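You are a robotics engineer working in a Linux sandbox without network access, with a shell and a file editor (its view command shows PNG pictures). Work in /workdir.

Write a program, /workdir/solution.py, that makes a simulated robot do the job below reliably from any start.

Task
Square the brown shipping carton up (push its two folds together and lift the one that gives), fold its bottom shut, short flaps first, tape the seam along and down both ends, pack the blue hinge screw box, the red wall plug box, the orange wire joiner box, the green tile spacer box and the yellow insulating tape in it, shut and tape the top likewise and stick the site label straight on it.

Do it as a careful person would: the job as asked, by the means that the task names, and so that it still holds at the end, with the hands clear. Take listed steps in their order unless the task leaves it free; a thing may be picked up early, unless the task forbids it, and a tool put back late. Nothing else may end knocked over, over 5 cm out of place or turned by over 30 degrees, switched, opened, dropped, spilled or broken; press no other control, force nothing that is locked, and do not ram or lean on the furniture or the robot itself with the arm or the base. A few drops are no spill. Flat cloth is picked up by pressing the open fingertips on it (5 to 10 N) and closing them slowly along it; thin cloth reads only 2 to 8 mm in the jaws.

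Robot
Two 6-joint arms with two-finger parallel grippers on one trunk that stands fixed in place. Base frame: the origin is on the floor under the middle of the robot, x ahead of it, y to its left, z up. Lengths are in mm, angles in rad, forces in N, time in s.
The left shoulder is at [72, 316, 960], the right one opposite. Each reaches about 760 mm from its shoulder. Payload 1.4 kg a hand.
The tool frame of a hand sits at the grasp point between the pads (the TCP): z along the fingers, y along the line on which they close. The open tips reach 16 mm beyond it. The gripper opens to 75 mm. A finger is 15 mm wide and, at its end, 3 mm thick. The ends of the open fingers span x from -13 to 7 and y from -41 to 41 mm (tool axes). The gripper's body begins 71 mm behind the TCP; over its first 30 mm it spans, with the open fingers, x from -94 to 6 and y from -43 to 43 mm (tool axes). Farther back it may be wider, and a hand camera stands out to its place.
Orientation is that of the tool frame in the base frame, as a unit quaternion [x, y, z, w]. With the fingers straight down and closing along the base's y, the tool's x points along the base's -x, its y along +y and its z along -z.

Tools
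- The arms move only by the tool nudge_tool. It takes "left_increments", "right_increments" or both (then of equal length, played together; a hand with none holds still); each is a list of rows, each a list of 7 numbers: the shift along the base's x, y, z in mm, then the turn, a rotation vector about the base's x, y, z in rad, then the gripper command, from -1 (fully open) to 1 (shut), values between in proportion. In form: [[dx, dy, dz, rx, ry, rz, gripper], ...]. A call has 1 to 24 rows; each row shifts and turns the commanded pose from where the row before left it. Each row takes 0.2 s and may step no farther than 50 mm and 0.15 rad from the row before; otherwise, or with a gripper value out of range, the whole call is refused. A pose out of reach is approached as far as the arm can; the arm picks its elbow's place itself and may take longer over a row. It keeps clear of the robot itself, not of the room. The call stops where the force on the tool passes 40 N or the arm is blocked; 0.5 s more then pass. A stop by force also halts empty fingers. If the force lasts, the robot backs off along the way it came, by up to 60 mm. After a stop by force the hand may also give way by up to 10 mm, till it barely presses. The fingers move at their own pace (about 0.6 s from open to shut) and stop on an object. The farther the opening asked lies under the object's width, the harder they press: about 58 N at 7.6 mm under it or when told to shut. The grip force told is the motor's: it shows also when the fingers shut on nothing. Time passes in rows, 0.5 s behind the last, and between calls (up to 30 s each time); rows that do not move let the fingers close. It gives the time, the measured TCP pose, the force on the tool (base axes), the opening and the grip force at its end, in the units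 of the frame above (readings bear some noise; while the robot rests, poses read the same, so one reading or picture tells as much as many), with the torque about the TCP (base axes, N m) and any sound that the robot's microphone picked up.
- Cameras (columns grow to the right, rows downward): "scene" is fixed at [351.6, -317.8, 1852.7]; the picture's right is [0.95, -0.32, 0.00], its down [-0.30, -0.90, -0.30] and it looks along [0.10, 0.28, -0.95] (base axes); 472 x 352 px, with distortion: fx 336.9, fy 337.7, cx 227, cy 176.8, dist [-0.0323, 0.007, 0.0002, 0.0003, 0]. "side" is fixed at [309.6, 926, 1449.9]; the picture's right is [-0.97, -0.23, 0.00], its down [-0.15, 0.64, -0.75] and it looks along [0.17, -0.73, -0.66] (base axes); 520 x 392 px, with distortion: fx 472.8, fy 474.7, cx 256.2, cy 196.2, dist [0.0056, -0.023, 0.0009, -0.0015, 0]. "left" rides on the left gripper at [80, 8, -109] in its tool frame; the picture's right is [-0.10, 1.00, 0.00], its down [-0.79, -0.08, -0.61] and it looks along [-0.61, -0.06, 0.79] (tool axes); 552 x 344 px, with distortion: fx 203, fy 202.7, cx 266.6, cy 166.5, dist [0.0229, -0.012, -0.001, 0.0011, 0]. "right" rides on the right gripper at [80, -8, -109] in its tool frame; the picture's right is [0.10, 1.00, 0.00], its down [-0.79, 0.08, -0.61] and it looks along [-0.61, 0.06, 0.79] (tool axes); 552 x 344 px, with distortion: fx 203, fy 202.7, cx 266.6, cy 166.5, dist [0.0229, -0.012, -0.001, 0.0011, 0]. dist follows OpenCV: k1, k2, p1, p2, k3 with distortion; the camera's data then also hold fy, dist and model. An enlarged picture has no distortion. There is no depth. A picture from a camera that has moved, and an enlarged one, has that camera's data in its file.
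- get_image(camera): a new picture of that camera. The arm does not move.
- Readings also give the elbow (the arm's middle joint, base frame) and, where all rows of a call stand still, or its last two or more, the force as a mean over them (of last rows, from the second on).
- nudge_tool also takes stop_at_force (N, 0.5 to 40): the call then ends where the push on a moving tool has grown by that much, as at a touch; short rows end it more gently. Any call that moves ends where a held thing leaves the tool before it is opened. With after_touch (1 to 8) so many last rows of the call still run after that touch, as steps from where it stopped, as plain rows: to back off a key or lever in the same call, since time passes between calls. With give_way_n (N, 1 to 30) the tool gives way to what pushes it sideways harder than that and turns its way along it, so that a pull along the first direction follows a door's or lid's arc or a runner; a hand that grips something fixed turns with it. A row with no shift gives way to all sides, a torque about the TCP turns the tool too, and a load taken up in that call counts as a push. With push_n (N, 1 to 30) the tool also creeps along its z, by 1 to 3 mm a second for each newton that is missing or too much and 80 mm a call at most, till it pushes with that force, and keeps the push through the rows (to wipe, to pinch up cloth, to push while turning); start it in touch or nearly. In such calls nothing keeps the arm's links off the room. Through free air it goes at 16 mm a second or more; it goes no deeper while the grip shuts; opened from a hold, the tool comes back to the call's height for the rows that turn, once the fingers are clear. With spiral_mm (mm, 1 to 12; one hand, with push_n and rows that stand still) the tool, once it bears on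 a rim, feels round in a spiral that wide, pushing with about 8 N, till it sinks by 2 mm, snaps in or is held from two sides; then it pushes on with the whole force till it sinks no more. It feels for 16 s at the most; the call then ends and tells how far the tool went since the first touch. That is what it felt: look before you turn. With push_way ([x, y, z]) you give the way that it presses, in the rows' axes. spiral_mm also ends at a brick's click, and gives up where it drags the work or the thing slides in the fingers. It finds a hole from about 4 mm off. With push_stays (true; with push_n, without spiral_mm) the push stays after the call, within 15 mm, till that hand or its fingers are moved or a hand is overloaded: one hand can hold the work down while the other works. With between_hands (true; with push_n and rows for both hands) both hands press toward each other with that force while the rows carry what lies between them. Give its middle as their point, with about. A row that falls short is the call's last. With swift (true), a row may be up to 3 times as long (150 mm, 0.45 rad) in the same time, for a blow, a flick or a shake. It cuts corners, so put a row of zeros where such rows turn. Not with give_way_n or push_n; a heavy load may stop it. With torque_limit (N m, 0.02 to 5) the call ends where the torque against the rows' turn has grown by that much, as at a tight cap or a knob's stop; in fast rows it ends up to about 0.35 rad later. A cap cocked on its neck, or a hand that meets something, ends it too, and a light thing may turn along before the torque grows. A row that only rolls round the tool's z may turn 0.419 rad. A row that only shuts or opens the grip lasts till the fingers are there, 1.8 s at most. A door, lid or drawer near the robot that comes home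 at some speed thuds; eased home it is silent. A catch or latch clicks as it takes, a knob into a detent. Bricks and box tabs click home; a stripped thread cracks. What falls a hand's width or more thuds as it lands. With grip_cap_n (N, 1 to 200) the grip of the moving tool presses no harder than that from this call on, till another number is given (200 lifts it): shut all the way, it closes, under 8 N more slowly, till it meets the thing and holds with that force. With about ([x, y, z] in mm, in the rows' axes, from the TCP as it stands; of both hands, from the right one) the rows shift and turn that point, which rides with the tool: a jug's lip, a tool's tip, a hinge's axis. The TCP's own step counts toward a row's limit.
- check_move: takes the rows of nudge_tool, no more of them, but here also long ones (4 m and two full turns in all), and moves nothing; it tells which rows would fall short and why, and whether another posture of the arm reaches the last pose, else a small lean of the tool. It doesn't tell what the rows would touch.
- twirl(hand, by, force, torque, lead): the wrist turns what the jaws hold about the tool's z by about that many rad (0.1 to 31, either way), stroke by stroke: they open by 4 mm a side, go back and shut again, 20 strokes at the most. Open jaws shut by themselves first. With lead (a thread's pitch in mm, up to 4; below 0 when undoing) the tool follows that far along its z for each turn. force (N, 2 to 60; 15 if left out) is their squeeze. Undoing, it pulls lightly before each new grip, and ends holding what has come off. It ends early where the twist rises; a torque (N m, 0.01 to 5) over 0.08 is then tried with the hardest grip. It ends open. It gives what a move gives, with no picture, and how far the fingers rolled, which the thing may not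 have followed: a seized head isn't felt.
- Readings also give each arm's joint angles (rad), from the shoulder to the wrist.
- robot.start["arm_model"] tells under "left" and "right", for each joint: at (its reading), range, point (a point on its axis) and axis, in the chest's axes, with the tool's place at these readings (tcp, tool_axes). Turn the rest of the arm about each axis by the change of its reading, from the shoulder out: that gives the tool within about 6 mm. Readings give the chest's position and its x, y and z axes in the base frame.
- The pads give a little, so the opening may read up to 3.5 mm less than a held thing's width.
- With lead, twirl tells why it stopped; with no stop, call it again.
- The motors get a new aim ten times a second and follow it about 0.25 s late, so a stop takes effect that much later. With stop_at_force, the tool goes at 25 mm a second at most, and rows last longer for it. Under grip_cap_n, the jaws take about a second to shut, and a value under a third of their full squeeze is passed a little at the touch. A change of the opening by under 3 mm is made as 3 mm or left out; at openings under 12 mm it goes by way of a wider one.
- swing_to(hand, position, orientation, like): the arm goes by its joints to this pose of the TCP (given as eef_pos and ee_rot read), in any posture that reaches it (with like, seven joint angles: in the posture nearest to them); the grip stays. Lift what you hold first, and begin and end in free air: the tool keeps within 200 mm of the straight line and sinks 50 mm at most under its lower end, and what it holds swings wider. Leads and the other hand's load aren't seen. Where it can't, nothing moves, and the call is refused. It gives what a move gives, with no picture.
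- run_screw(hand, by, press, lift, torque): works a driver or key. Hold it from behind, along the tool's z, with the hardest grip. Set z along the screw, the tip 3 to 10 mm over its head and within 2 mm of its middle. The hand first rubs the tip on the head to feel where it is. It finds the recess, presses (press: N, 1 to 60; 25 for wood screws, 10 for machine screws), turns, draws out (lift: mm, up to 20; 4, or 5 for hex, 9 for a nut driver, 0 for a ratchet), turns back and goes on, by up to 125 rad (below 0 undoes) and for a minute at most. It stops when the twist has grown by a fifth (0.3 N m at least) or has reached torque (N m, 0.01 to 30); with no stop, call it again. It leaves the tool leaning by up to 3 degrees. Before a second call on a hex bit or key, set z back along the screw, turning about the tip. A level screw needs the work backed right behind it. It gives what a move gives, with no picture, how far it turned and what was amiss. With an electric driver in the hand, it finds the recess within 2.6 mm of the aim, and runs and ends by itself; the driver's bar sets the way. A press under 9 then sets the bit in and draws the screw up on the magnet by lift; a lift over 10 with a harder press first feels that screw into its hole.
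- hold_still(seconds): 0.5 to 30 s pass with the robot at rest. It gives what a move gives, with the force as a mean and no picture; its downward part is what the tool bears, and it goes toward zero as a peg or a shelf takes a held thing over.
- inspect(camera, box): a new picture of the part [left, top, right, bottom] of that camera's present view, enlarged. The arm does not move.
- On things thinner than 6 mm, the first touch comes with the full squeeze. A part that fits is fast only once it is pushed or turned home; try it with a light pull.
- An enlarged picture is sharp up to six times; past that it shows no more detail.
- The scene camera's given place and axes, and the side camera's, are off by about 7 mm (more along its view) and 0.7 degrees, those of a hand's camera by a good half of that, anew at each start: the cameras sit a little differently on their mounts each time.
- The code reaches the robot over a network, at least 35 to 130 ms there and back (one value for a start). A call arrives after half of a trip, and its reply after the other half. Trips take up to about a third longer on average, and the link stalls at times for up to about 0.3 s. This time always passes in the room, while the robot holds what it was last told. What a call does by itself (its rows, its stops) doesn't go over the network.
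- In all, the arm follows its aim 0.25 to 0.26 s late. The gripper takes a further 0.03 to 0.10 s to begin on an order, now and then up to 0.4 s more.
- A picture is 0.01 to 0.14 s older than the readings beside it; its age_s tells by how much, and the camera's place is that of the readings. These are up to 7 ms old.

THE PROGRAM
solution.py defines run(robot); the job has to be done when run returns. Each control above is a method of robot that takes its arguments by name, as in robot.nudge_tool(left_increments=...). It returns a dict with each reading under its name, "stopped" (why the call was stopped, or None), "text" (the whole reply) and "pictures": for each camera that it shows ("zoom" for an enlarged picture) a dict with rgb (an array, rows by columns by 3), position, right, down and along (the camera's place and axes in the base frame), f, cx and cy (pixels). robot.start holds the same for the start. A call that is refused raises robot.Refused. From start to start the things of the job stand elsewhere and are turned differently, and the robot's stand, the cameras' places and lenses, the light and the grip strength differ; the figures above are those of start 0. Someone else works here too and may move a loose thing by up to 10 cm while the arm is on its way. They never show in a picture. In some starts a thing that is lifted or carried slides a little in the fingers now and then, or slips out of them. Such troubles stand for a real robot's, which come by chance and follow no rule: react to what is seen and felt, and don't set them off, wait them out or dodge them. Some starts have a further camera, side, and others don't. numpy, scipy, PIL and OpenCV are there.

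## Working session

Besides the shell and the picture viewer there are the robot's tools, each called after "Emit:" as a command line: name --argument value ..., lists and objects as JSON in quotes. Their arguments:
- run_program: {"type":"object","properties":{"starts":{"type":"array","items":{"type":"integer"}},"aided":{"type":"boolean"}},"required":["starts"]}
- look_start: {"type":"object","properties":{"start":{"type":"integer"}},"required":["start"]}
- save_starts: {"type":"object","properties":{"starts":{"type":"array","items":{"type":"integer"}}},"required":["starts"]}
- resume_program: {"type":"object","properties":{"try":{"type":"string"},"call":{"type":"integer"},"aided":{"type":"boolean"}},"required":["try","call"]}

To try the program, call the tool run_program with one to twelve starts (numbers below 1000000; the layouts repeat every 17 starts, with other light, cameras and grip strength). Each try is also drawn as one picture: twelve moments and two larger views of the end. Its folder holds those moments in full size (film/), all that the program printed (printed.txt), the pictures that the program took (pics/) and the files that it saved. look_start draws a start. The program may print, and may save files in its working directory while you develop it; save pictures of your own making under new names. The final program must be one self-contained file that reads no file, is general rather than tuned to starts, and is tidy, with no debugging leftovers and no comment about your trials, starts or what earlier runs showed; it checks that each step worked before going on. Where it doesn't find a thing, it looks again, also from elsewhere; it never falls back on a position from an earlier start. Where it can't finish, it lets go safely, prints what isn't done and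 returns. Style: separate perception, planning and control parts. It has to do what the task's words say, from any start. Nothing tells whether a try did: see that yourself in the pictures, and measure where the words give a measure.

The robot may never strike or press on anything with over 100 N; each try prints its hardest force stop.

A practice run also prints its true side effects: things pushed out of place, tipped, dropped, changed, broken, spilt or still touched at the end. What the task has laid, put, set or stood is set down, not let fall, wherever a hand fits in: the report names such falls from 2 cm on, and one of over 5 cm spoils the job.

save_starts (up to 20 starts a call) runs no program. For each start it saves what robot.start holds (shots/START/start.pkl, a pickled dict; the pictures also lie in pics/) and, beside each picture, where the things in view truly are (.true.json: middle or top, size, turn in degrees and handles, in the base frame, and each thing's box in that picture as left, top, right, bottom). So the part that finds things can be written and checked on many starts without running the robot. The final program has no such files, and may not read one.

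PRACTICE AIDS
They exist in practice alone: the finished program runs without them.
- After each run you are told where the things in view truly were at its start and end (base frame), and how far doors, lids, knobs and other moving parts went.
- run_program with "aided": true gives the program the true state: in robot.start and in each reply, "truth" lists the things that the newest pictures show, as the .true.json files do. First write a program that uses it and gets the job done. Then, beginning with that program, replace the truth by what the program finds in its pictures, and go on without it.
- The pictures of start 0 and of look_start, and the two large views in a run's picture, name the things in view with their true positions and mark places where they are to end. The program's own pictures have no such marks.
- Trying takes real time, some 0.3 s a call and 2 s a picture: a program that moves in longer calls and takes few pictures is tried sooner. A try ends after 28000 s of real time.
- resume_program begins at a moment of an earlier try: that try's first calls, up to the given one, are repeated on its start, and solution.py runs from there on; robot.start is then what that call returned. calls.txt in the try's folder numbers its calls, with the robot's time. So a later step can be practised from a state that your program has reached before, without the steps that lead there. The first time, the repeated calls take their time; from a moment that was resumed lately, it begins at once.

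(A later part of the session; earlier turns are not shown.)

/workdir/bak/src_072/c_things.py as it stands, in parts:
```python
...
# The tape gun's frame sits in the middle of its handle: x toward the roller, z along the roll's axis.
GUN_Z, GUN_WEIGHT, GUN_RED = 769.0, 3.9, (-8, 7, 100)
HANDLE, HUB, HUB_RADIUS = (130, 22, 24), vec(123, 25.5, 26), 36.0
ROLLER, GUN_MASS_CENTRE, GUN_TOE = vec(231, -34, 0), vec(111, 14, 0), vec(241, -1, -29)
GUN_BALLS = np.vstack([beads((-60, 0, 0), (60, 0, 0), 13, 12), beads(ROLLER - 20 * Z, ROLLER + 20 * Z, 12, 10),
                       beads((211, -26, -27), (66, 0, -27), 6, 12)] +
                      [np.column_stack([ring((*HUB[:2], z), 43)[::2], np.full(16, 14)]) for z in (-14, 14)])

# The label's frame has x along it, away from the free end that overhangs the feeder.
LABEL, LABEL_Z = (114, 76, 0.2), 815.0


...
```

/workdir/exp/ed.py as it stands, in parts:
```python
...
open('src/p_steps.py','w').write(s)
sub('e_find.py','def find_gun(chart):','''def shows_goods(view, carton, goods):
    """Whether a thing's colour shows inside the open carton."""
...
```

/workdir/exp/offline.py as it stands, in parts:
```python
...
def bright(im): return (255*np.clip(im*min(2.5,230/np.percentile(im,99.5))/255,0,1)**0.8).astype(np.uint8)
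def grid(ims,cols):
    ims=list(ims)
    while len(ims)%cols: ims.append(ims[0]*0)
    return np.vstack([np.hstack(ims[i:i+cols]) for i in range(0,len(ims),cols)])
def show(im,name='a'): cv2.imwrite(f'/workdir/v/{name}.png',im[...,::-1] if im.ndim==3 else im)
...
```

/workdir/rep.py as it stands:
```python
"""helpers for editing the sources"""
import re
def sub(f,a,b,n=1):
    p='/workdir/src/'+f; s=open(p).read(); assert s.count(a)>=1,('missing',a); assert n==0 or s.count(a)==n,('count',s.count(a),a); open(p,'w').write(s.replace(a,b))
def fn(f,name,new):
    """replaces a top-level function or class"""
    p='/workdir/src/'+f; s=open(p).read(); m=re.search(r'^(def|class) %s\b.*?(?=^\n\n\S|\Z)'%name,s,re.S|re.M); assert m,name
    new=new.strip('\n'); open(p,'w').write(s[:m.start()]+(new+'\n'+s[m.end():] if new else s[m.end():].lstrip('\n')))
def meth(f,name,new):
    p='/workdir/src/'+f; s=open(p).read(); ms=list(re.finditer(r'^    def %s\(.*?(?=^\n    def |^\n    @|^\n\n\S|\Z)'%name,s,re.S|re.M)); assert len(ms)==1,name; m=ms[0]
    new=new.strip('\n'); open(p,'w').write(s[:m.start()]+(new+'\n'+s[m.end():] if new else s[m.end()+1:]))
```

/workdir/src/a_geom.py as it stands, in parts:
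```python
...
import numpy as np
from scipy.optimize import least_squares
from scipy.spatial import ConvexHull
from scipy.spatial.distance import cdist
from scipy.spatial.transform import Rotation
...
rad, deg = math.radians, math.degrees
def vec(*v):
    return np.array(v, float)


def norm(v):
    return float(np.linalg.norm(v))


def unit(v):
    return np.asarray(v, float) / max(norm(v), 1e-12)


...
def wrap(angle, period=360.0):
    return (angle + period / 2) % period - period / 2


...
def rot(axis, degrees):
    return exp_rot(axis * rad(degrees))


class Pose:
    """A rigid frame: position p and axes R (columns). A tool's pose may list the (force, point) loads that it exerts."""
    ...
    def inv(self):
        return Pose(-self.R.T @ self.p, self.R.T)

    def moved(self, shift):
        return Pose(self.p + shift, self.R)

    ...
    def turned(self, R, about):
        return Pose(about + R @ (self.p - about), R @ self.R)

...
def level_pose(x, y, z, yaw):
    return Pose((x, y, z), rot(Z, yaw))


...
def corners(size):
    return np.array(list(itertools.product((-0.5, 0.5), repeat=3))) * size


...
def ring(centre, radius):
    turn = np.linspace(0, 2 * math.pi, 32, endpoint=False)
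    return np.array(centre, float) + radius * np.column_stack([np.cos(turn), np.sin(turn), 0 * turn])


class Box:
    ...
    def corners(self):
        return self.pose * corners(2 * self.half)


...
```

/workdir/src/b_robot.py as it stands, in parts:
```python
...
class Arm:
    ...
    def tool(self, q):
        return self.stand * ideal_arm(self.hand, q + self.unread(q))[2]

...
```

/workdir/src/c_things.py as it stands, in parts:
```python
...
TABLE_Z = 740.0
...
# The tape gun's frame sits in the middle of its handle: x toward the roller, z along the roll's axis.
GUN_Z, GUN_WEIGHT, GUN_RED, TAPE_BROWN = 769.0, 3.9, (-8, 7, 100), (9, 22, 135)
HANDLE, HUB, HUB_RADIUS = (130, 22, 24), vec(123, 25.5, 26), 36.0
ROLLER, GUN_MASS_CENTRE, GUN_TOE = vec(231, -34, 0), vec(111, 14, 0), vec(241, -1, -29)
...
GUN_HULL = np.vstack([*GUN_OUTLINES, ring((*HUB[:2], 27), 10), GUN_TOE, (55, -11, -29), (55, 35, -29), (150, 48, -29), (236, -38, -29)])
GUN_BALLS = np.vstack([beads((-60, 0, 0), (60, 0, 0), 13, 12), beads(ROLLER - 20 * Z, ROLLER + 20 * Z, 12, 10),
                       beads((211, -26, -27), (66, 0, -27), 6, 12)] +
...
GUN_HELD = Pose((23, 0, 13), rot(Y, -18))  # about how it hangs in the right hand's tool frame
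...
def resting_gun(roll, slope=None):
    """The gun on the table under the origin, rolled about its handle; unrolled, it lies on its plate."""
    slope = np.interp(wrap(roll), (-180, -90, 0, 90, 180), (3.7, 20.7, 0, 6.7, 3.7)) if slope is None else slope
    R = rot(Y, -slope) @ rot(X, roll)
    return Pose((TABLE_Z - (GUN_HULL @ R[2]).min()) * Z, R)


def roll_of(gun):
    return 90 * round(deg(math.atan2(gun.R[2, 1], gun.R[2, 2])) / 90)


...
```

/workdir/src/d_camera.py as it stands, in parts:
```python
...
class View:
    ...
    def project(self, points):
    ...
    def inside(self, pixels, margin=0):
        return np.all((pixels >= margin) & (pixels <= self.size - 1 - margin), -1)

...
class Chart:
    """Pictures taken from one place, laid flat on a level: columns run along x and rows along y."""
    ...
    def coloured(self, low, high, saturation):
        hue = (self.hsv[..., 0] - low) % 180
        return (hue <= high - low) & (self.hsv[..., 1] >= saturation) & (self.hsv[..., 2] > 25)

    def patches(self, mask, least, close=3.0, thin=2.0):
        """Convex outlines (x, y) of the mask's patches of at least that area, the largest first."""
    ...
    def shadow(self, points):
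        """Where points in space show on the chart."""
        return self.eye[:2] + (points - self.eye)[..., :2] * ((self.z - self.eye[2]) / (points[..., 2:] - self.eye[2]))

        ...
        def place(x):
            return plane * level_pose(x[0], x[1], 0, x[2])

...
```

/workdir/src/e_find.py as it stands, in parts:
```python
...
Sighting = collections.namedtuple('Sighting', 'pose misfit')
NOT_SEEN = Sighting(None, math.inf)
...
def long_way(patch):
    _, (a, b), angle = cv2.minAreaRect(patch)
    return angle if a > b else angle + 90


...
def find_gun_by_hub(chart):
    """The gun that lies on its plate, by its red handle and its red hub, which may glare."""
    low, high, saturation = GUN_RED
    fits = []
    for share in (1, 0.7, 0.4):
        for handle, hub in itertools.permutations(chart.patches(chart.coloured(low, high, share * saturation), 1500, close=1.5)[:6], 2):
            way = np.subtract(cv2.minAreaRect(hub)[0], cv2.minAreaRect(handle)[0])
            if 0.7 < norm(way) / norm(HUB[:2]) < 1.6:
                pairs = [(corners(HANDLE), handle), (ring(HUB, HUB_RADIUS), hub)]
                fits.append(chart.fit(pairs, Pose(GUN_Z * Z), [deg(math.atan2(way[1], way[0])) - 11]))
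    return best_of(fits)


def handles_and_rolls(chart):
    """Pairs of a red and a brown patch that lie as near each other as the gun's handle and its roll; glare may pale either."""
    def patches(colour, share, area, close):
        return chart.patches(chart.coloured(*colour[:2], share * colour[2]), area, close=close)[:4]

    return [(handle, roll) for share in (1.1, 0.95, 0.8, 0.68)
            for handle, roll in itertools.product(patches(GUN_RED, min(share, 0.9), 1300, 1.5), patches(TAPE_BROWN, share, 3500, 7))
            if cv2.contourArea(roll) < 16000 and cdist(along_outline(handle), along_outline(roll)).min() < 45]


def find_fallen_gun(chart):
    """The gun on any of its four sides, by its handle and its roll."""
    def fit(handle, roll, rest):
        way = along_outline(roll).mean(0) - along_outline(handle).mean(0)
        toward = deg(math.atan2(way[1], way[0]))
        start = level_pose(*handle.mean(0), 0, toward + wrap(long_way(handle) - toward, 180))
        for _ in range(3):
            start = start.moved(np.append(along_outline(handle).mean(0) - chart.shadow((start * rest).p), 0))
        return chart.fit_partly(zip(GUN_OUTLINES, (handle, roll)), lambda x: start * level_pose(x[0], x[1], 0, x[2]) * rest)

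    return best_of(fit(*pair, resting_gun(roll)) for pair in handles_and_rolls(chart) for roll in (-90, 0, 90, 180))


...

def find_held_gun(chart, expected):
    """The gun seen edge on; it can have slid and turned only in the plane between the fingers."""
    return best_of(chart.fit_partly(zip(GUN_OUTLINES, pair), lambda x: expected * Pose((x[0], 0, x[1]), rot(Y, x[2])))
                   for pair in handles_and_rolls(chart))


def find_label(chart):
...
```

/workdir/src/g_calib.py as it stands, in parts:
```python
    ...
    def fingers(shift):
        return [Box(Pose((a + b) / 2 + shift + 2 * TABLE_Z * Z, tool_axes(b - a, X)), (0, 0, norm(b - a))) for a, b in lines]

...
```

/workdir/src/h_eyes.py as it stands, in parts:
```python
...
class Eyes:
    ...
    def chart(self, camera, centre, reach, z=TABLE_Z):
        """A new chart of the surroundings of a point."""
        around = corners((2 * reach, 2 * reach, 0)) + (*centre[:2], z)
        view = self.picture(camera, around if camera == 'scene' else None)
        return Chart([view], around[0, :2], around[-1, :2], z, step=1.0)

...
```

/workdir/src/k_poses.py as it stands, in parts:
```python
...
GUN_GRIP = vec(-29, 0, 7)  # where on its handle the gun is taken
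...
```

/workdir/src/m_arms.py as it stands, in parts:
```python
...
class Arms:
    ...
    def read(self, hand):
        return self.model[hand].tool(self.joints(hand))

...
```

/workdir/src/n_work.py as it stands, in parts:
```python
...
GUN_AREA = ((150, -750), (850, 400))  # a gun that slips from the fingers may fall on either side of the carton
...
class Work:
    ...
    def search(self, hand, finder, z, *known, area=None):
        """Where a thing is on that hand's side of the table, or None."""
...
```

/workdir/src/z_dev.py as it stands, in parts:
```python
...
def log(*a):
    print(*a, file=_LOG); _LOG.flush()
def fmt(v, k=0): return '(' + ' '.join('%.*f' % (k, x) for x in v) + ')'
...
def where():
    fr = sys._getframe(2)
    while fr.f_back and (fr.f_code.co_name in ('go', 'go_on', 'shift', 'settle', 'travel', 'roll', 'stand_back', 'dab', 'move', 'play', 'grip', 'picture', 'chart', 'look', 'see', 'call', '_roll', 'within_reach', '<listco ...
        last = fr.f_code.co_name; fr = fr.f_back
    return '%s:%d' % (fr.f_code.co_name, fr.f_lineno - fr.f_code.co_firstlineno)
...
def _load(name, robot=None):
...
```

View /workdir/v/a.png

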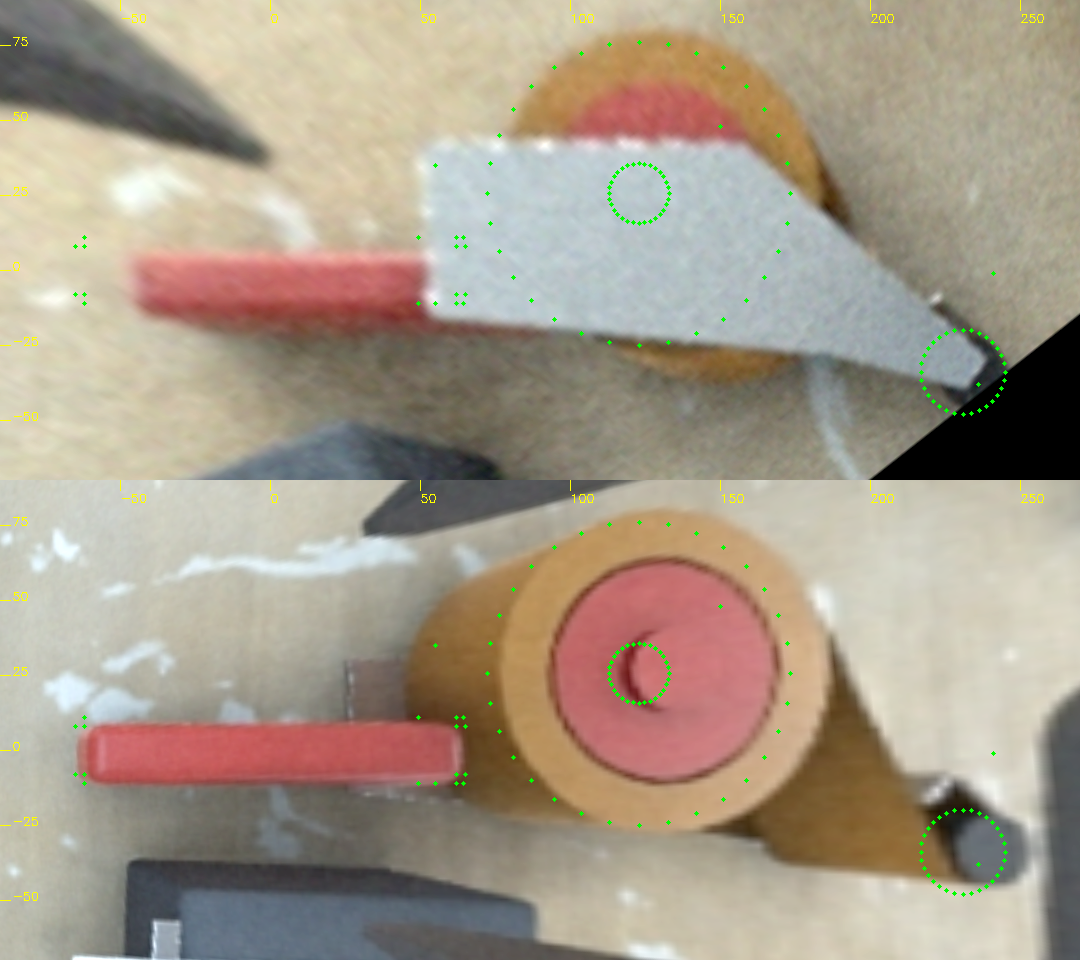

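```bash
cd /workdir && export OMP_NUM_THREADS=1; sed -n 50,75p src/d_camera.py; sed -n '/^def corners/,/^$/p;/^def ring/,/^$/p' src/a_geom.py; cat exp/t23.py | head -20
cat > exp/newgun.py <<'E'
from scipy.optimize import minimize
RED, BROWN, GREY = range(3)
def prism(outline, *heights):
    return np.array([(x, y, z) for x, y, *_ in outline for z in heights])
HANDLE = (130, 22, 34)
GUN_PARTS = ((RED, np.vstack([corners(vec(*HANDLE) - cut) for cut in ((0, 6, 10), (6, 0, 10), (6, 8, 2))])),
             (BROWN, prism(ring(HUB, 54)[::2], -24, 24)), (BROWN, prism(((172, 44), (217, -38), (226, -44)), -24, 24)),
             (RED, prism(ring(HUB, 37)[::2], 25)), (RED, prism(ring(HUB, 37)[::2], -25)),
             (GREY, prism(((50, -12), (50, 40), (154, 40), (238, -30), (230, -39)), -29, -26)))

def gun_colours(chart):
    """For each of the gun's colours, how well each spot of a chart agrees with it, from -1 to 1."""
    saturation, bare = chart.hsv[..., 1], np.median(chart.hsv[..., 1][chart.coloured(8, 35, 30)])
    red = np.where(chart.coloured(-8, 7, 60), 1.0, -1.0)
    brown = np.where(chart.coloured(8, 24, 0), np.clip((saturation / bare - 1.25) * 3, -0.5, 1), -1.0)
    grey = np.clip(1.5 - 3 * saturation / bare, -0.6, 0.6)
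    return np.array([cv2.GaussianBlur(agreement * chart.rgb.any(2), (0, 0), 1.5 / chart.step) for agreement in (red, 0.6 * brown, grey)])

def gun_agreement(chart, colours, gun):
    """The area in which the gun, at that pose, shows the colours that it should, less that in which it does not; and the most it could be."""
    eye = gun.inv() * chart.eye
    parts = sorted(GUN_PARTS, key=lambda part: np.sign(eye[2]) * 9 * part[1][:, 2].mean() - norm(part[1].mean(0) - eye))
    outlines = [(chart.shadow(gun * points) - chart.low) / chart.step for _, points in parts]
    low, high = (np.clip(end, 0, colours.shape[:0:-1]).astype(int) for end in (np.vstack(outlines).min(0), np.vstack(outlines).max(0) + 2))
    drawn = np.full((high - low)[::-1] , 3, np.uint8)
    if not drawn.size: return 0,1
    for (colour, _), outline in zip(parts, outlines):
        cv2.fillConvexPoly(drawn, cv2.convexHull(np.round(16 * (outline - low)).astype(np.int32)), colour, shift=4)
    window = colours[:, low[1]:high[1], low[0]:high[0]]
    return sum(window[c][drawn == c].sum() for c in range(3)), sum(w*(drawn==c).sum() for c,w in enumerate((1,.6,.6)))

def fit_gun(chart, colours, place, size=12, evals=120):
    r = minimize(lambda x: -gun_agreement(chart, colours, place(x))[0], np.zeros(3), method='Nelder-Mead',
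                 options=dict(initial_simplex=np.vstack([np.zeros(3), np.diag([size, size, size / 2])]), xatol=0.3, fatol=1e9, maxfev=evals))
    a, most = gun_agreement(chart, colours, place(r.x))
    return place(r.x), a, a / most

def find_fallen2(chart):
    colours = gun_colours(chart)
    starts = []
    for handle in chart.patches(colours[RED] > 0, 900, close=1.5)[:5]:
        middle = cv2.minAreaRect(handle)[0]
        for turn, roll in itertools.product((0, 180), (-90, 0, 90, 180)):
            start = level_pose(*middle, 0, long_way(handle) + turn) * resting_gun(roll)
            for _ in range(3):
                start = start.moved(np.append(middle - chart.shadow(start.p), 0))
            starts.append(start)
    def about(start): return lambda x: start.turned(rot(Z, x[2]), start * (60 * X)).moved((x[0], x[1], 0))
    starts = sorted(starts, key=lambda s: -gun_agreement(chart, colours, s)[0])[:8]
    return max((fit_gun(chart, colours, about(s)) for s in starts), key=lambda f: f[1], default=None)
E
cat > exp/t32.py <<'E'
exec(open('/workdir/exp/offline.py').read()); exec(open('/workdir/exp/newgun.py').read())
import time
out=[]
for run in sys.argv[1:]:
    fs=[f for f in sorted(glob.glob('/workdir/runs/%s/p[0-9]*.pkl'%run)) if re.search('sweep_right|sight_gun',f)]
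    P=[dict(_load(f),file=f) for f in fs[:400]]
    P=[p for p in P if p['truth']['red tape gun']['tilt']>20 and 745<p['truth']['red tape gun']['handles'][0][2]<790]
    P=P[::max(1,len(P)//9)][:9]; o=[]
    for p in P:
        t=p['truth']['red tape gun']; v=p['view']; G=vec(*t['centre'])
        if not v.inside(v.project(np.array([G,t['handles'][0]])),0).all(): continue
        ch=Chart([v],*GUN_AREA,TABLE_Z); t0=time.time(); f=find_fallen2(ch); dt=time.time()-t0
        o.append('none' if not f else 't%d r%d q%.2f %s %.0f'%(t['tilt'],roll_of(f[0]),f[2],fmt(f[0].p-t['handles'][0]),wrap(f[0].yaw-t['yaw'])))
    print(run,'%.1fs'%dt,*o,sep=' | ')
E
python3 exp/t32.py 078_start30 078_start24 078_start22 078_start27 076_start5 076_start16 075_start3 076_start12 076_start13
```

```text
        middle = np.clip((low + high) / 2, half, self.size - half)
        return [int(round(v)) for v in (*(middle - half), *(middle + half))]


def disc(radius):
    return cv2.getStructuringElement(cv2.MORPH_ELLIPSE, (2 * round(radius) + 1,) * 2)


def along_outline(outline, count=80):
    """Points spread evenly round a closed outline."""
    loop = np.vstack([outline, outline[:1]])
    way = np.append(0, np.cumsum(np.linalg.norm(np.diff(loop, axis=0), axis=1)))
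    return np.column_stack([np.interp(np.linspace(0, way[-1], count, endpoint=False), way, column) for column in loop.T])


def beyond_hull(points, shape):
    """How far each point lies outside a flat shape's convex hull; below zero inside it."""
    sides = ConvexHull(shape).equations
    return (points @ sides[:, :2].T + sides[:, 2]).max(1)


DIRECTIONS = ring((0, 0, 0), 1)[:, :2]


class Chart:
    """Pictures taken from one place, laid flat on a level: columns run along x and rows along y."""
def corners(size):
    return np.array(list(itertools.product((-0.5, 0.5), repeat=3))) * size

def ring(centre, radius):
    turn = np.linspace(0, 2 * math.pi, 32, endpoint=False)
    return np.array(centre, float) + radius * np.column_stack([np.cos(turn), np.sin(turn), 0 * turn])

exec(open('/workdir/exp/offline.py').read())
ims=[]
for run in sys.argv[1:]:
  for f in sorted(glob.glob('/workdir/runs/%s/p*_held_gun_scene.pkl'%run))[:40]:
    a=_load(f); tool=a['tools']['right']; middle=tool*GUN_HELD*GUN_MASS_CENTRE
    around=corners((380,380,0))+middle; ch=Chart([a['view']],around[0,:2],around[-1,:2],middle[2],step=1.0)
    pose,mis=find_held_gun(ch,tool*GUN_HELD); g=a['truth']['red tape gun']; p=tool.inv()*g['handles'][0]; d=tool.R.T@unit(np.subtract(g['centre'],g['handles'][0]))
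    h=pose and tool.inv()*pose
    s='%s %s mis %.1f'%(f.split('/')[-2][4:],f.split('/')[-1][1:5],mis)+(' fit %s %.0f'%(fmt(h.p),deg(math.atan2(h.R[2,0],h.R[0,0]))) if h else '')+' true %s %.0f'%(fmt(p),deg(math.atan2(d[2],d[0])))
    if mis>WELL_SEEN:
        print(s); im=cv2.resize(bright(a['view'].rgb),(400,300)); ims.append(im); break
if ims: show(grid(ims,4))
078_start30 | 0.3s | t176 r180 q0.45 (2 3 -1) 0 | t176 r-90 q0.37 (-80 283 11) -51 | t176 r180 q0.20 (-4 6 -1) -0 | t176 r180 q0.00 (-7 2 -1) -1 | t176 r180 q0.09 (-5 3 -1) -1 | t176 r180 q0.01 (-9 -1 -1) -1 | t174 r-90 q0.31 (7 1 11) 5 | t90 r-90 q0.30 (11 -7 0) 0 | t90 r-90 q0.35 (9 -2 0) -0
078_start24 | 0.3s | t90 r-90 q0.26 (12 2 0) 0 | t90 r-90 q0.69 (11 -5 0) 0 | t90 r-90 q0.36 (10 -5 0) 0 | t90 r-90 q0.72 (11 2 0) 1 | t90 r-90 q0.81 (13 -1 0) -1 | t90 r-90 q0.82 (16 -6 0) -1 | t90 r-90 q0.86 (18 -9 0) 0 | t90 r-90 q0.77 (14 -2 0) -6
078_start22 | 0.3s
078_start27 | 0.3s
076_start5 | 0.3s | t176 r180 q0.60 (14 0 -1) -0 | t176 r180 q0.78 (9 -4 -1) -0 | t176 r180 q0.66 (14 3 -1) -7 | t176 r90 q0.43 (2 14 -0) 179 | t176 r180 q0.56 (16 -9 -1) -1 | t176 r180 q0.31 (9 -3 -1) -0 | t176 r180 q0.62 (8 -2 -1) -2
076_start16 | 0.2s | t176 r180 q0.68 (14 11 -1) -0 | t175 r180 q0.87 (17 -4 -1) 0 | t176 r180 q0.91 (17 -3 -1) -0 | t176 r180 q0.80 (17 -1 -1) -1 | t176 r180 q0.57 (19 6 -1) -2 | t176 r180 q0.67 (17 6 -1) -0
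075_start3 | 0.2s | t90 r-90 q0.65 (5 0 0) -0 | t90 r-90 q0.82 (6 -1 0) -1 | t90 r-90 q0.69 (6 -2 0) 1 | t90 r-90 q0.76 (9 -2 0) -1 | t90 r-90 q0.87 (7 2 0) -0 | t90 r-90 q0.77 (6 -4 0) -1 | t90 r-90 q0.48 (6 -1 0) -0 | t90 r-90 q0.84 (4 1 0) -0
076_start12 | 0.2s
076_start13 | 0.2s
```

```bash
cd /workdir && export OMP_NUM_THREADS=1; cat > exp/t33.py <<'E'
exec(open('/workdir/exp/offline.py').read()); exec(open('/workdir/exp/newgun.py').read())
ims=[]
for run,k in (('078_start30',0),('078_start30',1),('078_start30',3),('078_start30',5),('078_start30',7),('078_start24',0),('076_start5',3),('076_start5',5)):
    fs=[f for f in sorted(glob.glob('/workdir/runs/%s/p[0-9]*.pkl'%run)) if re.search('sweep_right|sight_gun',f)]
    P=[dict(_load(f),file=f) for f in fs[:400]]
    P=[p for p in P if p['truth']['red tape gun']['tilt']>20 and 745<p['truth']['red tape gun']['handles'][0][2]<790]
    P=P[::max(1,len(P)//9)][:9]
    P=[p for p in P if p['view'].inside(p['view'].project(np.array([p['truth']['red tape gun']['centre'],p['truth']['red tape gun']['handles'][0]])),0).all()]
    p=P[k]; t=p['truth']['red tape gun']; v=p['view']; c=vec(*t['centre'])
    ch=Chart([v],*GUN_AREA,TABLE_Z); C=gun_colours(ch); f=find_fallen2(ch)
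    print(run,k,'table sat',np.median(ch.hsv[...,1][ch.coloured(8,35,30)]),'hue',np.median(ch.hsv[...,0][ch.coloured(8,35,30)]),'q%.2f'%f[2])
    a=((c[:2]-ch.low)/ch.step).astype(int); sl=np.s_[max(0,a[1]-137):a[1]+137,max(0,a[0]-137):a[0]+137]
    im=bright(ch.rgb).copy()
    for col,pts in GUN_PARTS: cv2.polylines(im,[cv2.convexHull(((ch.shadow(f[0]*pts)-ch.low)/ch.step).astype(np.int32))],True,(0,255,0),1)
    e=(np.clip(C.transpose(1,2,0)/(1,.6,.6),0,1)*255).astype(np.uint8)
    for x in (im,e):
        o=np.zeros((274,274,3),np.uint8); y=x[sl]; o[:y.shape[0],:y.shape[1]]=y; ims.append(o)
show(grid(ims,4))
E
rm -f v/a.png; python3 exp/t33.py
```

```text
078_start30 0 table sat 56.0 hue 22.0 q0.45
078_start30 1 table sat 53.0 hue 22.0 q0.37
078_start30 3 table sat 50.0 hue 23.0 q0.00
078_start30 5 table sat 49.0 hue 23.0 q0.01
078_start30 7 table sat 58.0 hue 22.0 q0.30
078_start24 0 table sat 57.0 hue 21.0 q0.26
076_start5 3 table sat 47.0 hue 21.0 q0.43
076_start5 5 table sat 44.0 hue 22.0 q0.31
```

View /workdir/v/a.png

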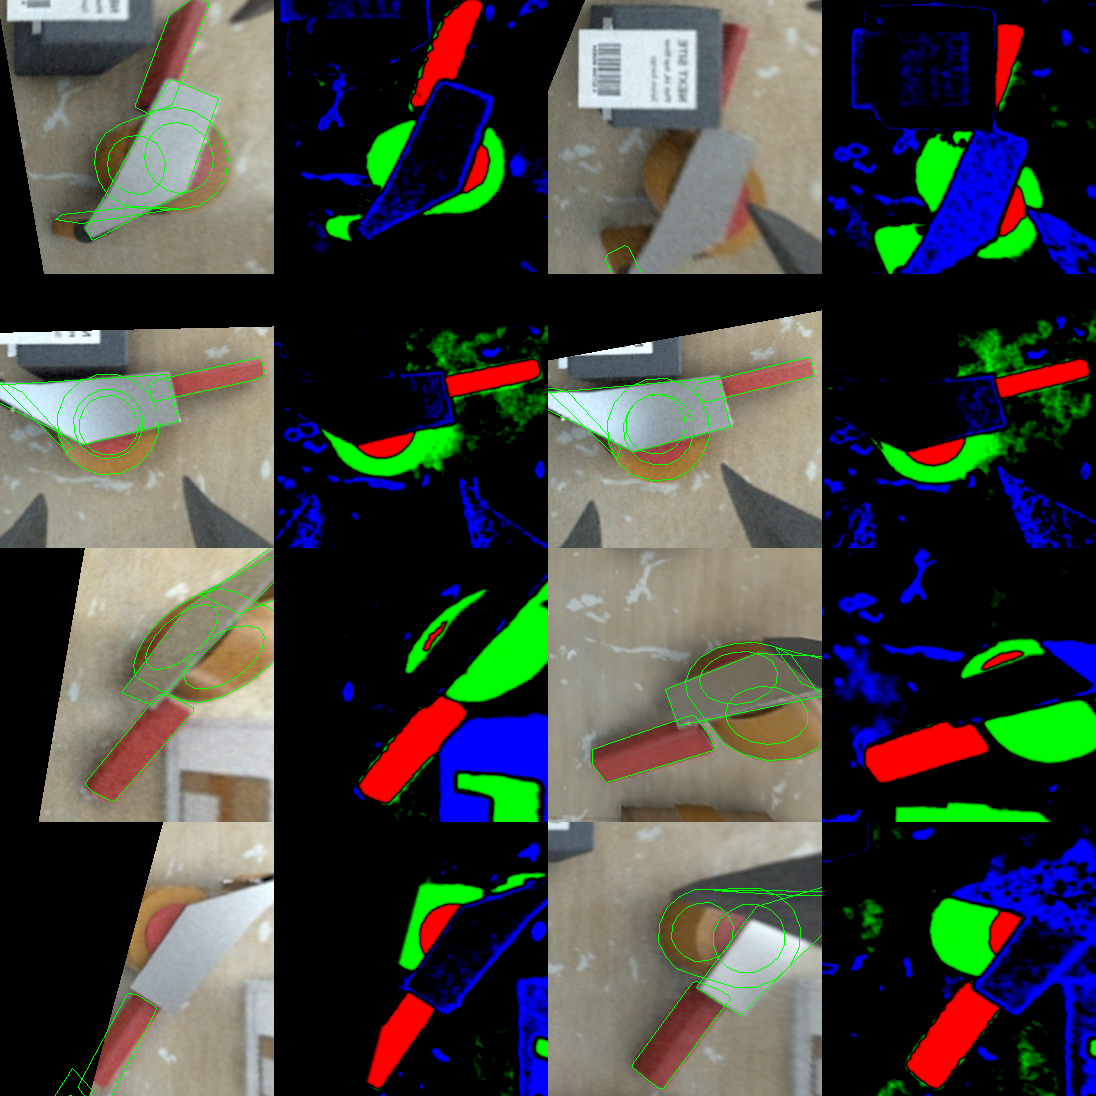

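```bash
cd /workdir && export OMP_NUM_THREADS=1; python3 - <<'E'
s=open('exp/newgun.py').read()
a=s.index('def gun_colours'); b=s.index('def fit_gun')
s=s[:a]+'''def gun_colours(chart):
    """For red and for the tape's brown, how well each spot of a chart agrees with it; what is grey may be a finger in the way."""
    warmth = np.log((chart.rgb[..., 0] + 5.0) / (chart.rgb[..., 2] + 5.0))
    warmth = cv2.GaussianBlur(warmth - np.median(warmth[chart.coloured(8, 35, 30)]), (0, 0), 0.8)
    other = np.where(warmth < -0.1, -0.25, -0.7) * chart.rgb.any(2)
    red = np.where(chart.coloured(-8, 7, 60), 1.0, other)
    brown = np.where(chart.coloured(8, 24, 30), np.clip(5 * (warmth - 0.3), -0.7, 1), other)
    return np.array([cv2.GaussianBlur(agreement, (0, 0), 1.5 / chart.step) for agreement in (red, 0.6 * brown)])

def gun_agreement(chart, colours, gun):
    eye = gun.inv() * chart.eye
    parts = sorted(GUN_PARTS, key=lambda part: np.sign(eye[2]) * 9 * part[1][:, 2].mean() - norm(part[1].mean(0) - eye))
    outlines = [(chart.shadow(gun * points) - chart.low) / chart.step for _, points in parts]
    low, high = (np.clip(end, 0, colours.shape[:0:-1]).astype(int) for end in (np.vstack(outlines).min(0), np.vstack(outlines).max(0) + 2))
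    drawn = np.full((high - low)[::-1] , 3, np.uint8)
    if not drawn.size: return 0,1
    for (colour, _), outline in zip(parts, outlines):
        cv2.fillConvexPoly(drawn, cv2.convexHull(np.round(16 * (outline - low)).astype(np.int32)), colour, shift=4)
    window = colours[:, low[1]:high[1], low[0]:high[0]]
    return sum(window[c][drawn == c].sum() for c in range(2)), sum(w*(drawn==c).sum() for c,w in enumerate((1,.6)))+1

'''+s[b:]
open('exp/newgun.py','w').write(s)
E
python3 exp/t32.py 078_start30 078_start24 076_start5 076_start16 075_start3 | sed 's/t17[0-9] r180/U/g; s/t90 r-90/E/g'
cat > exp/t34.py <<'E'
exec(open('/workdir/exp/offline.py').read()); exec(open('/workdir/exp/newgun.py').read())
R=[]
for f in sorted(glob.glob('/workdir/runs/07[78]*/p*_held_gun_scene.pkl')):
    a=_load(f); tool=a['tools']['right']; middle=tool*GUN_HELD*GUN_MASS_CENTRE
    if a['widths']['right']<15: continue
    around=corners((380,380,0))+middle; ch=Chart([a['view']],around[0,:2],around[-1,:2],middle[2],step=1.0); ex=tool*GUN_HELD
    old,mis=find_held_gun(ch,ex); g=a['truth']['red tape gun']; p=tool.inv()*g['handles'][0]; d=tool.R.T@unit(np.subtract(g['centre'],g['handles'][0]))
    C=gun_colours(ch)
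    def about(t): return lambda x: ex*Pose((x[0],0,x[1]))*Pose().turned(rot(Y,x[2]+t),vec(100,0,0))*Pose().turned(rot(Y,0),vec(0,0,0))
    new,_,q=max((fit_gun(ch,C,lambda x,t=t: (ex*Pose().turned(rot(Y,t),GUN_GRIP))*Pose((x[0],0,x[1])).turned(rot(Y,x[2]),vec(100,0,0))) for t in (-20,0,20)),key=lambda f:f[1])
    row=[q]
    for P in (old,new):
        h=tool.inv()*P; ang=deg(math.atan2(h.R[2,0],h.R[0,0])); tr=deg(math.atan2(d[2],d[0]))
        row+=[*(h.p-p)[::2],ang-tr]
    row+=list((tool.inv()*(new*ROLLER)-tool.inv()*(old*ROLLER))[::2]); R.append(row)
R=np.array(R); np.set_printoptions(precision=2); print(len(R),'q min',np.sort(R[:,0])[:6]); print('mean',R.mean(0)); print('std ',R.std(0)); print('max dev',np.abs(R-R.mean(0)).max(0))
E
python3 exp/t34.py
```

```text
078_start30 | 0.2s | U q0.65 (2 5 -1) -0 | U q0.42 (2 12 -1) 0 | U q0.79 (-5 7 -1) 0 | U q0.77 (-7 2 -1) -0 | U q0.82 (-6 3 -1) -0 | U q0.81 (-9 -0 -1) -0 | U q0.61 (10 3 -1) 0 | E q0.71 (11 -7 0) 0 | E q0.67 (9 -1 0) 0
078_start24 | 0.2s | E q0.61 (11 2 0) 0 | E q0.92 (11 -5 0) 0 | E q0.75 (10 -5 0) -0 | E q0.79 (11 2 0) 0 | E q0.82 (13 -1 0) -0 | E q0.93 (18 -7 0) -1 | E q0.95 (18 -10 0) -0 | E q0.85 (13 -2 0) -3
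076_start5 | 0.2s | U q0.61 (15 -1 -1) 0 | U q0.87 (9 -4 -1) -0 | U q0.49 (12 -6 -1) -1 | U q0.74 (11 -4 -1) -0 | U q0.50 (16 -10 -1) -1 | U q0.49 (10 -4 -1) -1 | U q0.56 (10 -6 -1) -1
076_start16 | 0.3s | U q0.75 (15 11 -1) 1 | U q0.73 (17 -4 -1) 0 | U q0.80 (17 -3 -1) 0 | U q0.61 (16 -1 -1) 0 | U q0.57 (17 5 -1) -1 | U q0.66 (18 6 -1) -0
075_start3 | 0.2s | E q0.64 (4 -0 0) -1 | E q0.79 (7 -2 0) 0 | E q0.73 (6 -1 0) 1 | E q0.72 (8 -1 0) -1 | E q0.72 (5 1 0) -1 | E q0.86 (6 -4 0) -0 | E q0.46 (7 -1 0) -1 | E q0.83 (4 1 0) -0
104 q min [0.67 0.67 0.67 0.68 0.68 0.69]
mean [ 0.77  0.32  4.56 -0.31  5.29  2.83  0.1   4.54 -0.17]
std  [0.04 2.16 3.08 0.61 2.75 2.58 0.35 1.49 1.67]
max dev [0.11 5.13 6.08 1.92 6.88 5.5  1.11 4.16 4.3 ]
```

```bash
cd /workdir && export OMP_NUM_THREADS=1; python3 - <<'E'
from rep import *
sub('a_geom.py','from scipy.optimize import least_squares\nfrom scipy.spatial import ConvexHull\n','from scipy.optimize import least_squares, minimize\n')
sub('a_geom.py','def ring(centre, radius):','''def prism(outline, *heights):
    return np.array([(x, y, z) for x, y, *_ in outline for z in heights], float)


def ring(centre, radius):''')
fn('d_camera.py','along_outline',''); fn('d_camera.py','beyond_hull','')
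meth('d_camera.py','fit_partly','''
    def overlay(self, outlines, agreements):
        """Paints convex shapes in space, each in a numbered colour, over one another; sums how well the chart agrees, and how well it could."""
        shadows = [(self.shadow(points) - self.low) / self.step for _, points in outlines]
        low, high = np.clip([np.vstack(shadows).min(0), np.vstack(shadows).max(0) + 2], 0, self.rgb.shape[1::-1]).astype(int)
        painted = np.full((high - low)[::-1] + 1, 255, np.uint8)
        for (colour, _), shadow in zip(outlines, shadows):
            cv2.fillConvexPoly(painted, cv2.convexHull(np.round(16 * (shadow - low)).astype(np.int32)), colour, shift=4)
        spots = [agreement[low[1]:high[1], low[0]:high[0]][painted[:-1, :-1] == colour] for colour, agreement in enumerate(agreements)]
        return vec(*map(np.sum, spots)), vec(*map(len, spots))
''')
s=open('src/c_things.py').read()
a=s.index('GUN_Z, GUN_WEIGHT'); b=s.index('GUN_BALLS = ')
s=s[:a]+'''GUN_Z, GUN_WEIGHT, GUN_RED = 769.0, 3.9, (-8, 7, 100)
HANDLE, HANDLE_TOP, HUB, HUB_RADIUS = (130, 22, 34), (130, 22, 24), vec(123, 25.5, 26), 36.0
ROLLER, GUN_MASS_CENTRE, GUN_TOE = vec(231, -34, 0), vec(111, 14, 0), vec(241, -1, -29)
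RED, BROWN, STEEL = range(3)
GUN_PARTS = ((RED, np.vstack([corners(vec(*HANDLE) - cut) for cut in ((0, 6, 10), (6, 0, 10), (6, 8, 2))])),  # handle
             (BROWN, prism(ring(HUB, 54)[::2], -24, 24)), (BROWN, prism(((172, 44), (217, -38), (226, -44)), -24, 24)),  # roll, strip
             (RED, prism(ring(HUB, 37)[::2], 25)), (RED, prism(ring(HUB, 37)[::2], -25)),  # hub
             (STEEL, prism(((50, -12), (50, 40), (154, 40), (238, -30), (230, -39)), -29, -26)))  # plate
GUN_HULL = np.vstack([points for _, points in GUN_PARTS] + [prism(ring(ROLLER, 14)[::4], -24, 24), prism(ring(HUB, 10)[::4], 27)])
'''+s[b:]
open('src/c_things.py','w').write(s)
sub('e_find.py','(corners(HANDLE), handle)','(corners(HANDLE_TOP), handle)')
fn('e_find.py','handles_and_rolls','''
def gun_colours(chart):
    """How well each spot agrees with the gun's red and with its tape's brown; what is grey may be a finger in the way."""
    warmth = np.log((chart.rgb[..., 0] + 5.0) / (chart.rgb[..., 2] + 5.0))
    warmth = cv2.GaussianBlur(warmth - np.median(warmth[chart.coloured(8, 35, 30)]), (0, 0), 0.8)
    other = np.where(warmth < -0.1, -0.25, -0.7) * chart.rgb.any(2)
    red = np.where(chart.coloured(*GUN_RED[:2], 60), 1.0, other)
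    brown = np.where(chart.coloured(8, 24, 30), np.clip(5 * (warmth - 0.3), -0.7, 1), other)
    return [cv2.GaussianBlur(agreement, (0, 0), 1.5 / chart.step) for agreement in (red, brown)]


def match_gun(chart, colours, starts):
    """Slides and turns the gun from the best starts till it covers the most of its colours. A start is a pose and the frame to move it in."""
    def overlay(gun):
        eye = gun.inv() * chart.eye
        parts = sorted(GUN_PARTS, key=lambda part: np.sign(eye[2]) * 9 * part[1][:, 2].mean() - norm(part[1].mean(0) - eye))
        return np.dot(chart.overlay([(colour, gun * points) for colour, points in parts], colours), (1, 0.6))

    def fit(gun, plane):
        def place(x):
            return plane * level_pose(x[0], x[1], 0, x[2]) * plane.inv() * gun

        simplex = np.vstack([np.zeros(3), np.diag([12, 12, 6])])
        options = {'initial_simplex': simplex, 'xatol': 0.3, 'fatol': math.inf, 'maxfev': 120}
        return place(minimize(lambda x: -overlay(place(x))[0], simplex[0], method='Nelder-Mead', options=options).x)

    guns = [fit(*start) for start in sorted(starts, key=lambda start: -overlay(start[0])[0])[:8]]
    for gun in sorted(guns, key=lambda gun: -overlay(gun)[0]):
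        covered, most = overlay(gun)
        if covered > 0.4 * most:
            return Sighting(gun, 10 * (1 - covered / most))
    return NOT_SEEN
''')
fn('e_find.py','find_fallen_gun','''
def find_fallen_gun(chart):
    """The gun on any of its four sides, starting from the red patches that may be its handle."""
    colours, starts = gun_colours(chart), []
    for handle, turn, roll in itertools.product(chart.patches(colours[RED] > 0, 900, close=1.5)[:5], (0, 180), (-90, 0, 90, 180)):
        middle = cv2.minAreaRect(handle)[0]
        gun = level_pose(*middle, 0, long_way(handle) + turn) * resting_gun(roll)
        for _ in range(3):
            gun = gun.moved(np.append(middle - chart.shadow(gun.p), 0))
        starts.append((gun, Pose(gun * (60 * X))))
    return match_gun(chart, colours, starts)
''')
fn('e_find.py','find_held_gun','''
def find_held_gun(chart, expected):
    """The gun seen edge on; it can have slid and turned only in the plane between the fingers."""
    guns = [expected.turned(rot(expected.R[:, 1], turn), expected * (-30 * X)) for turn in (-20, 0, 20)]
    return match_gun(chart, gun_colours(chart), [(gun, gun * Pose(100 * X, rot(X, 90))) for gun in guns])
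''')
E
cat > exp/t35.py <<'E'
exec(open('/workdir/exp/offline.py').read())
print([(r,round(resting_gun(r).p[2],1)) for r in (0,90,-90,180)])
import time
Q=[]
for f in sorted(glob.glob('/workdir/runs/078*/p*_held_gun_scene.pkl'))[::3]:
    a=_load(f); tool=a['tools']['right']; middle=tool*GUN_HELD*GUN_MASS_CENTRE
    around=corners((380,380,0))+middle; ch=Chart([a['view']],around[0,:2],around[-1,:2],middle[2],step=1.0); P,m=find_held_gun(ch,tool*GUN_HELD)
    h=P and tool.inv()*P; Q.append((m,*h.p,deg(math.atan2(h.R[2,0],h.R[0,0]))) if P else (99,0,0,0,0))
Q=np.array(Q); print('held',Q.mean(0),Q.max(0),Q.min(0))
# all table pictures of the right side: hits, misses, false finds
res=collections.Counter()
for run in sys.argv[1:]:
    fs=[f for f in sorted(glob.glob('/workdir/runs/%s/p[0-9]*.pkl'%run)) if re.search('sweep_right|sight_gun|look_round_|see_|taped|shown',f)]
    for f in fs[::max(1,len(fs)//22)]:
        p=_load(f); t=p['truth'].get('red tape gun'); v=p['view']
        if not t or t['handles'][0][2]>800 or 'look_round' in f: continue
        vis=v.inside(v.project(np.array([t['centre'],t['handles'][0]])),0).all()
        P,m=find_fallen_gun(Chart([v],*GUN_AREA,TABLE_Z))
        good=P and norm(P.p-t['handles'][0])<28 and abs(wrap(P.yaw-t['yaw']))<8 and abs(abs(roll_of(P))-t['tilt'])<20
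        k='good' if good else 'none' if not P else 'WRONG'; res[k,bool(vis)]+=1
        if k=='WRONG': print(f[14:],'%.1f'%m,fmt(P.p),round(P.yaw),roll_of(P),'true',fmt(t['handles'][0]),t['yaw'],t['tilt'])
print(res)
E
python3 exp/t35.py 078_start30 078_start24 078_start22 078_start27 076_start5 076_start16 075_start3 078_start33 078_start26
```

```text
[(0, np.float64(769.0)), (90, np.float64(760.7)), (-90, np.float64(774.3)), (180, np.float64(760.0))]
held [ 2.3 27.8  0.  16.3 17. ] [ 3.3 51.   0.  22.8 25.4] [ 1.7 17.6 -0.  10.8  5.3]
078_start30/p4908_sweep_right.pkl 5.0 (693 -272 761) -33 90 true (663 -287 772) -65.0 90
078_start24/p2771_sight_gun_right.pkl 2.9 (738 -413 769) -10 0 true (650 -413 772) -5.0 90
076_start16/p0661_sweep_right.pkl 4.6 (482 -182 760) -10 180 true (480 -161 761) -20.0 176
075_start3/p0160_sweep_right.pkl 4.9 (545 -361 761) -17 90 true (427 -396 772) 6.0 90
Counter({('good', True): 101, ('none', False): 18, ('good', False): 8, ('none', True): 3, ('WRONG', False): 3, ('WRONG', True): 1})
numpy/_core/fromnumeric.py:3860: RuntimeWarning: Mean of empty slice.
  return _methods._mean(a, axis=axis, dtype=dtype,
numpy/_core/_methods.py:144: RuntimeWarning: invalid value encountered in scalar divide
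  ret = ret.dtype.type(ret / rcount)
```

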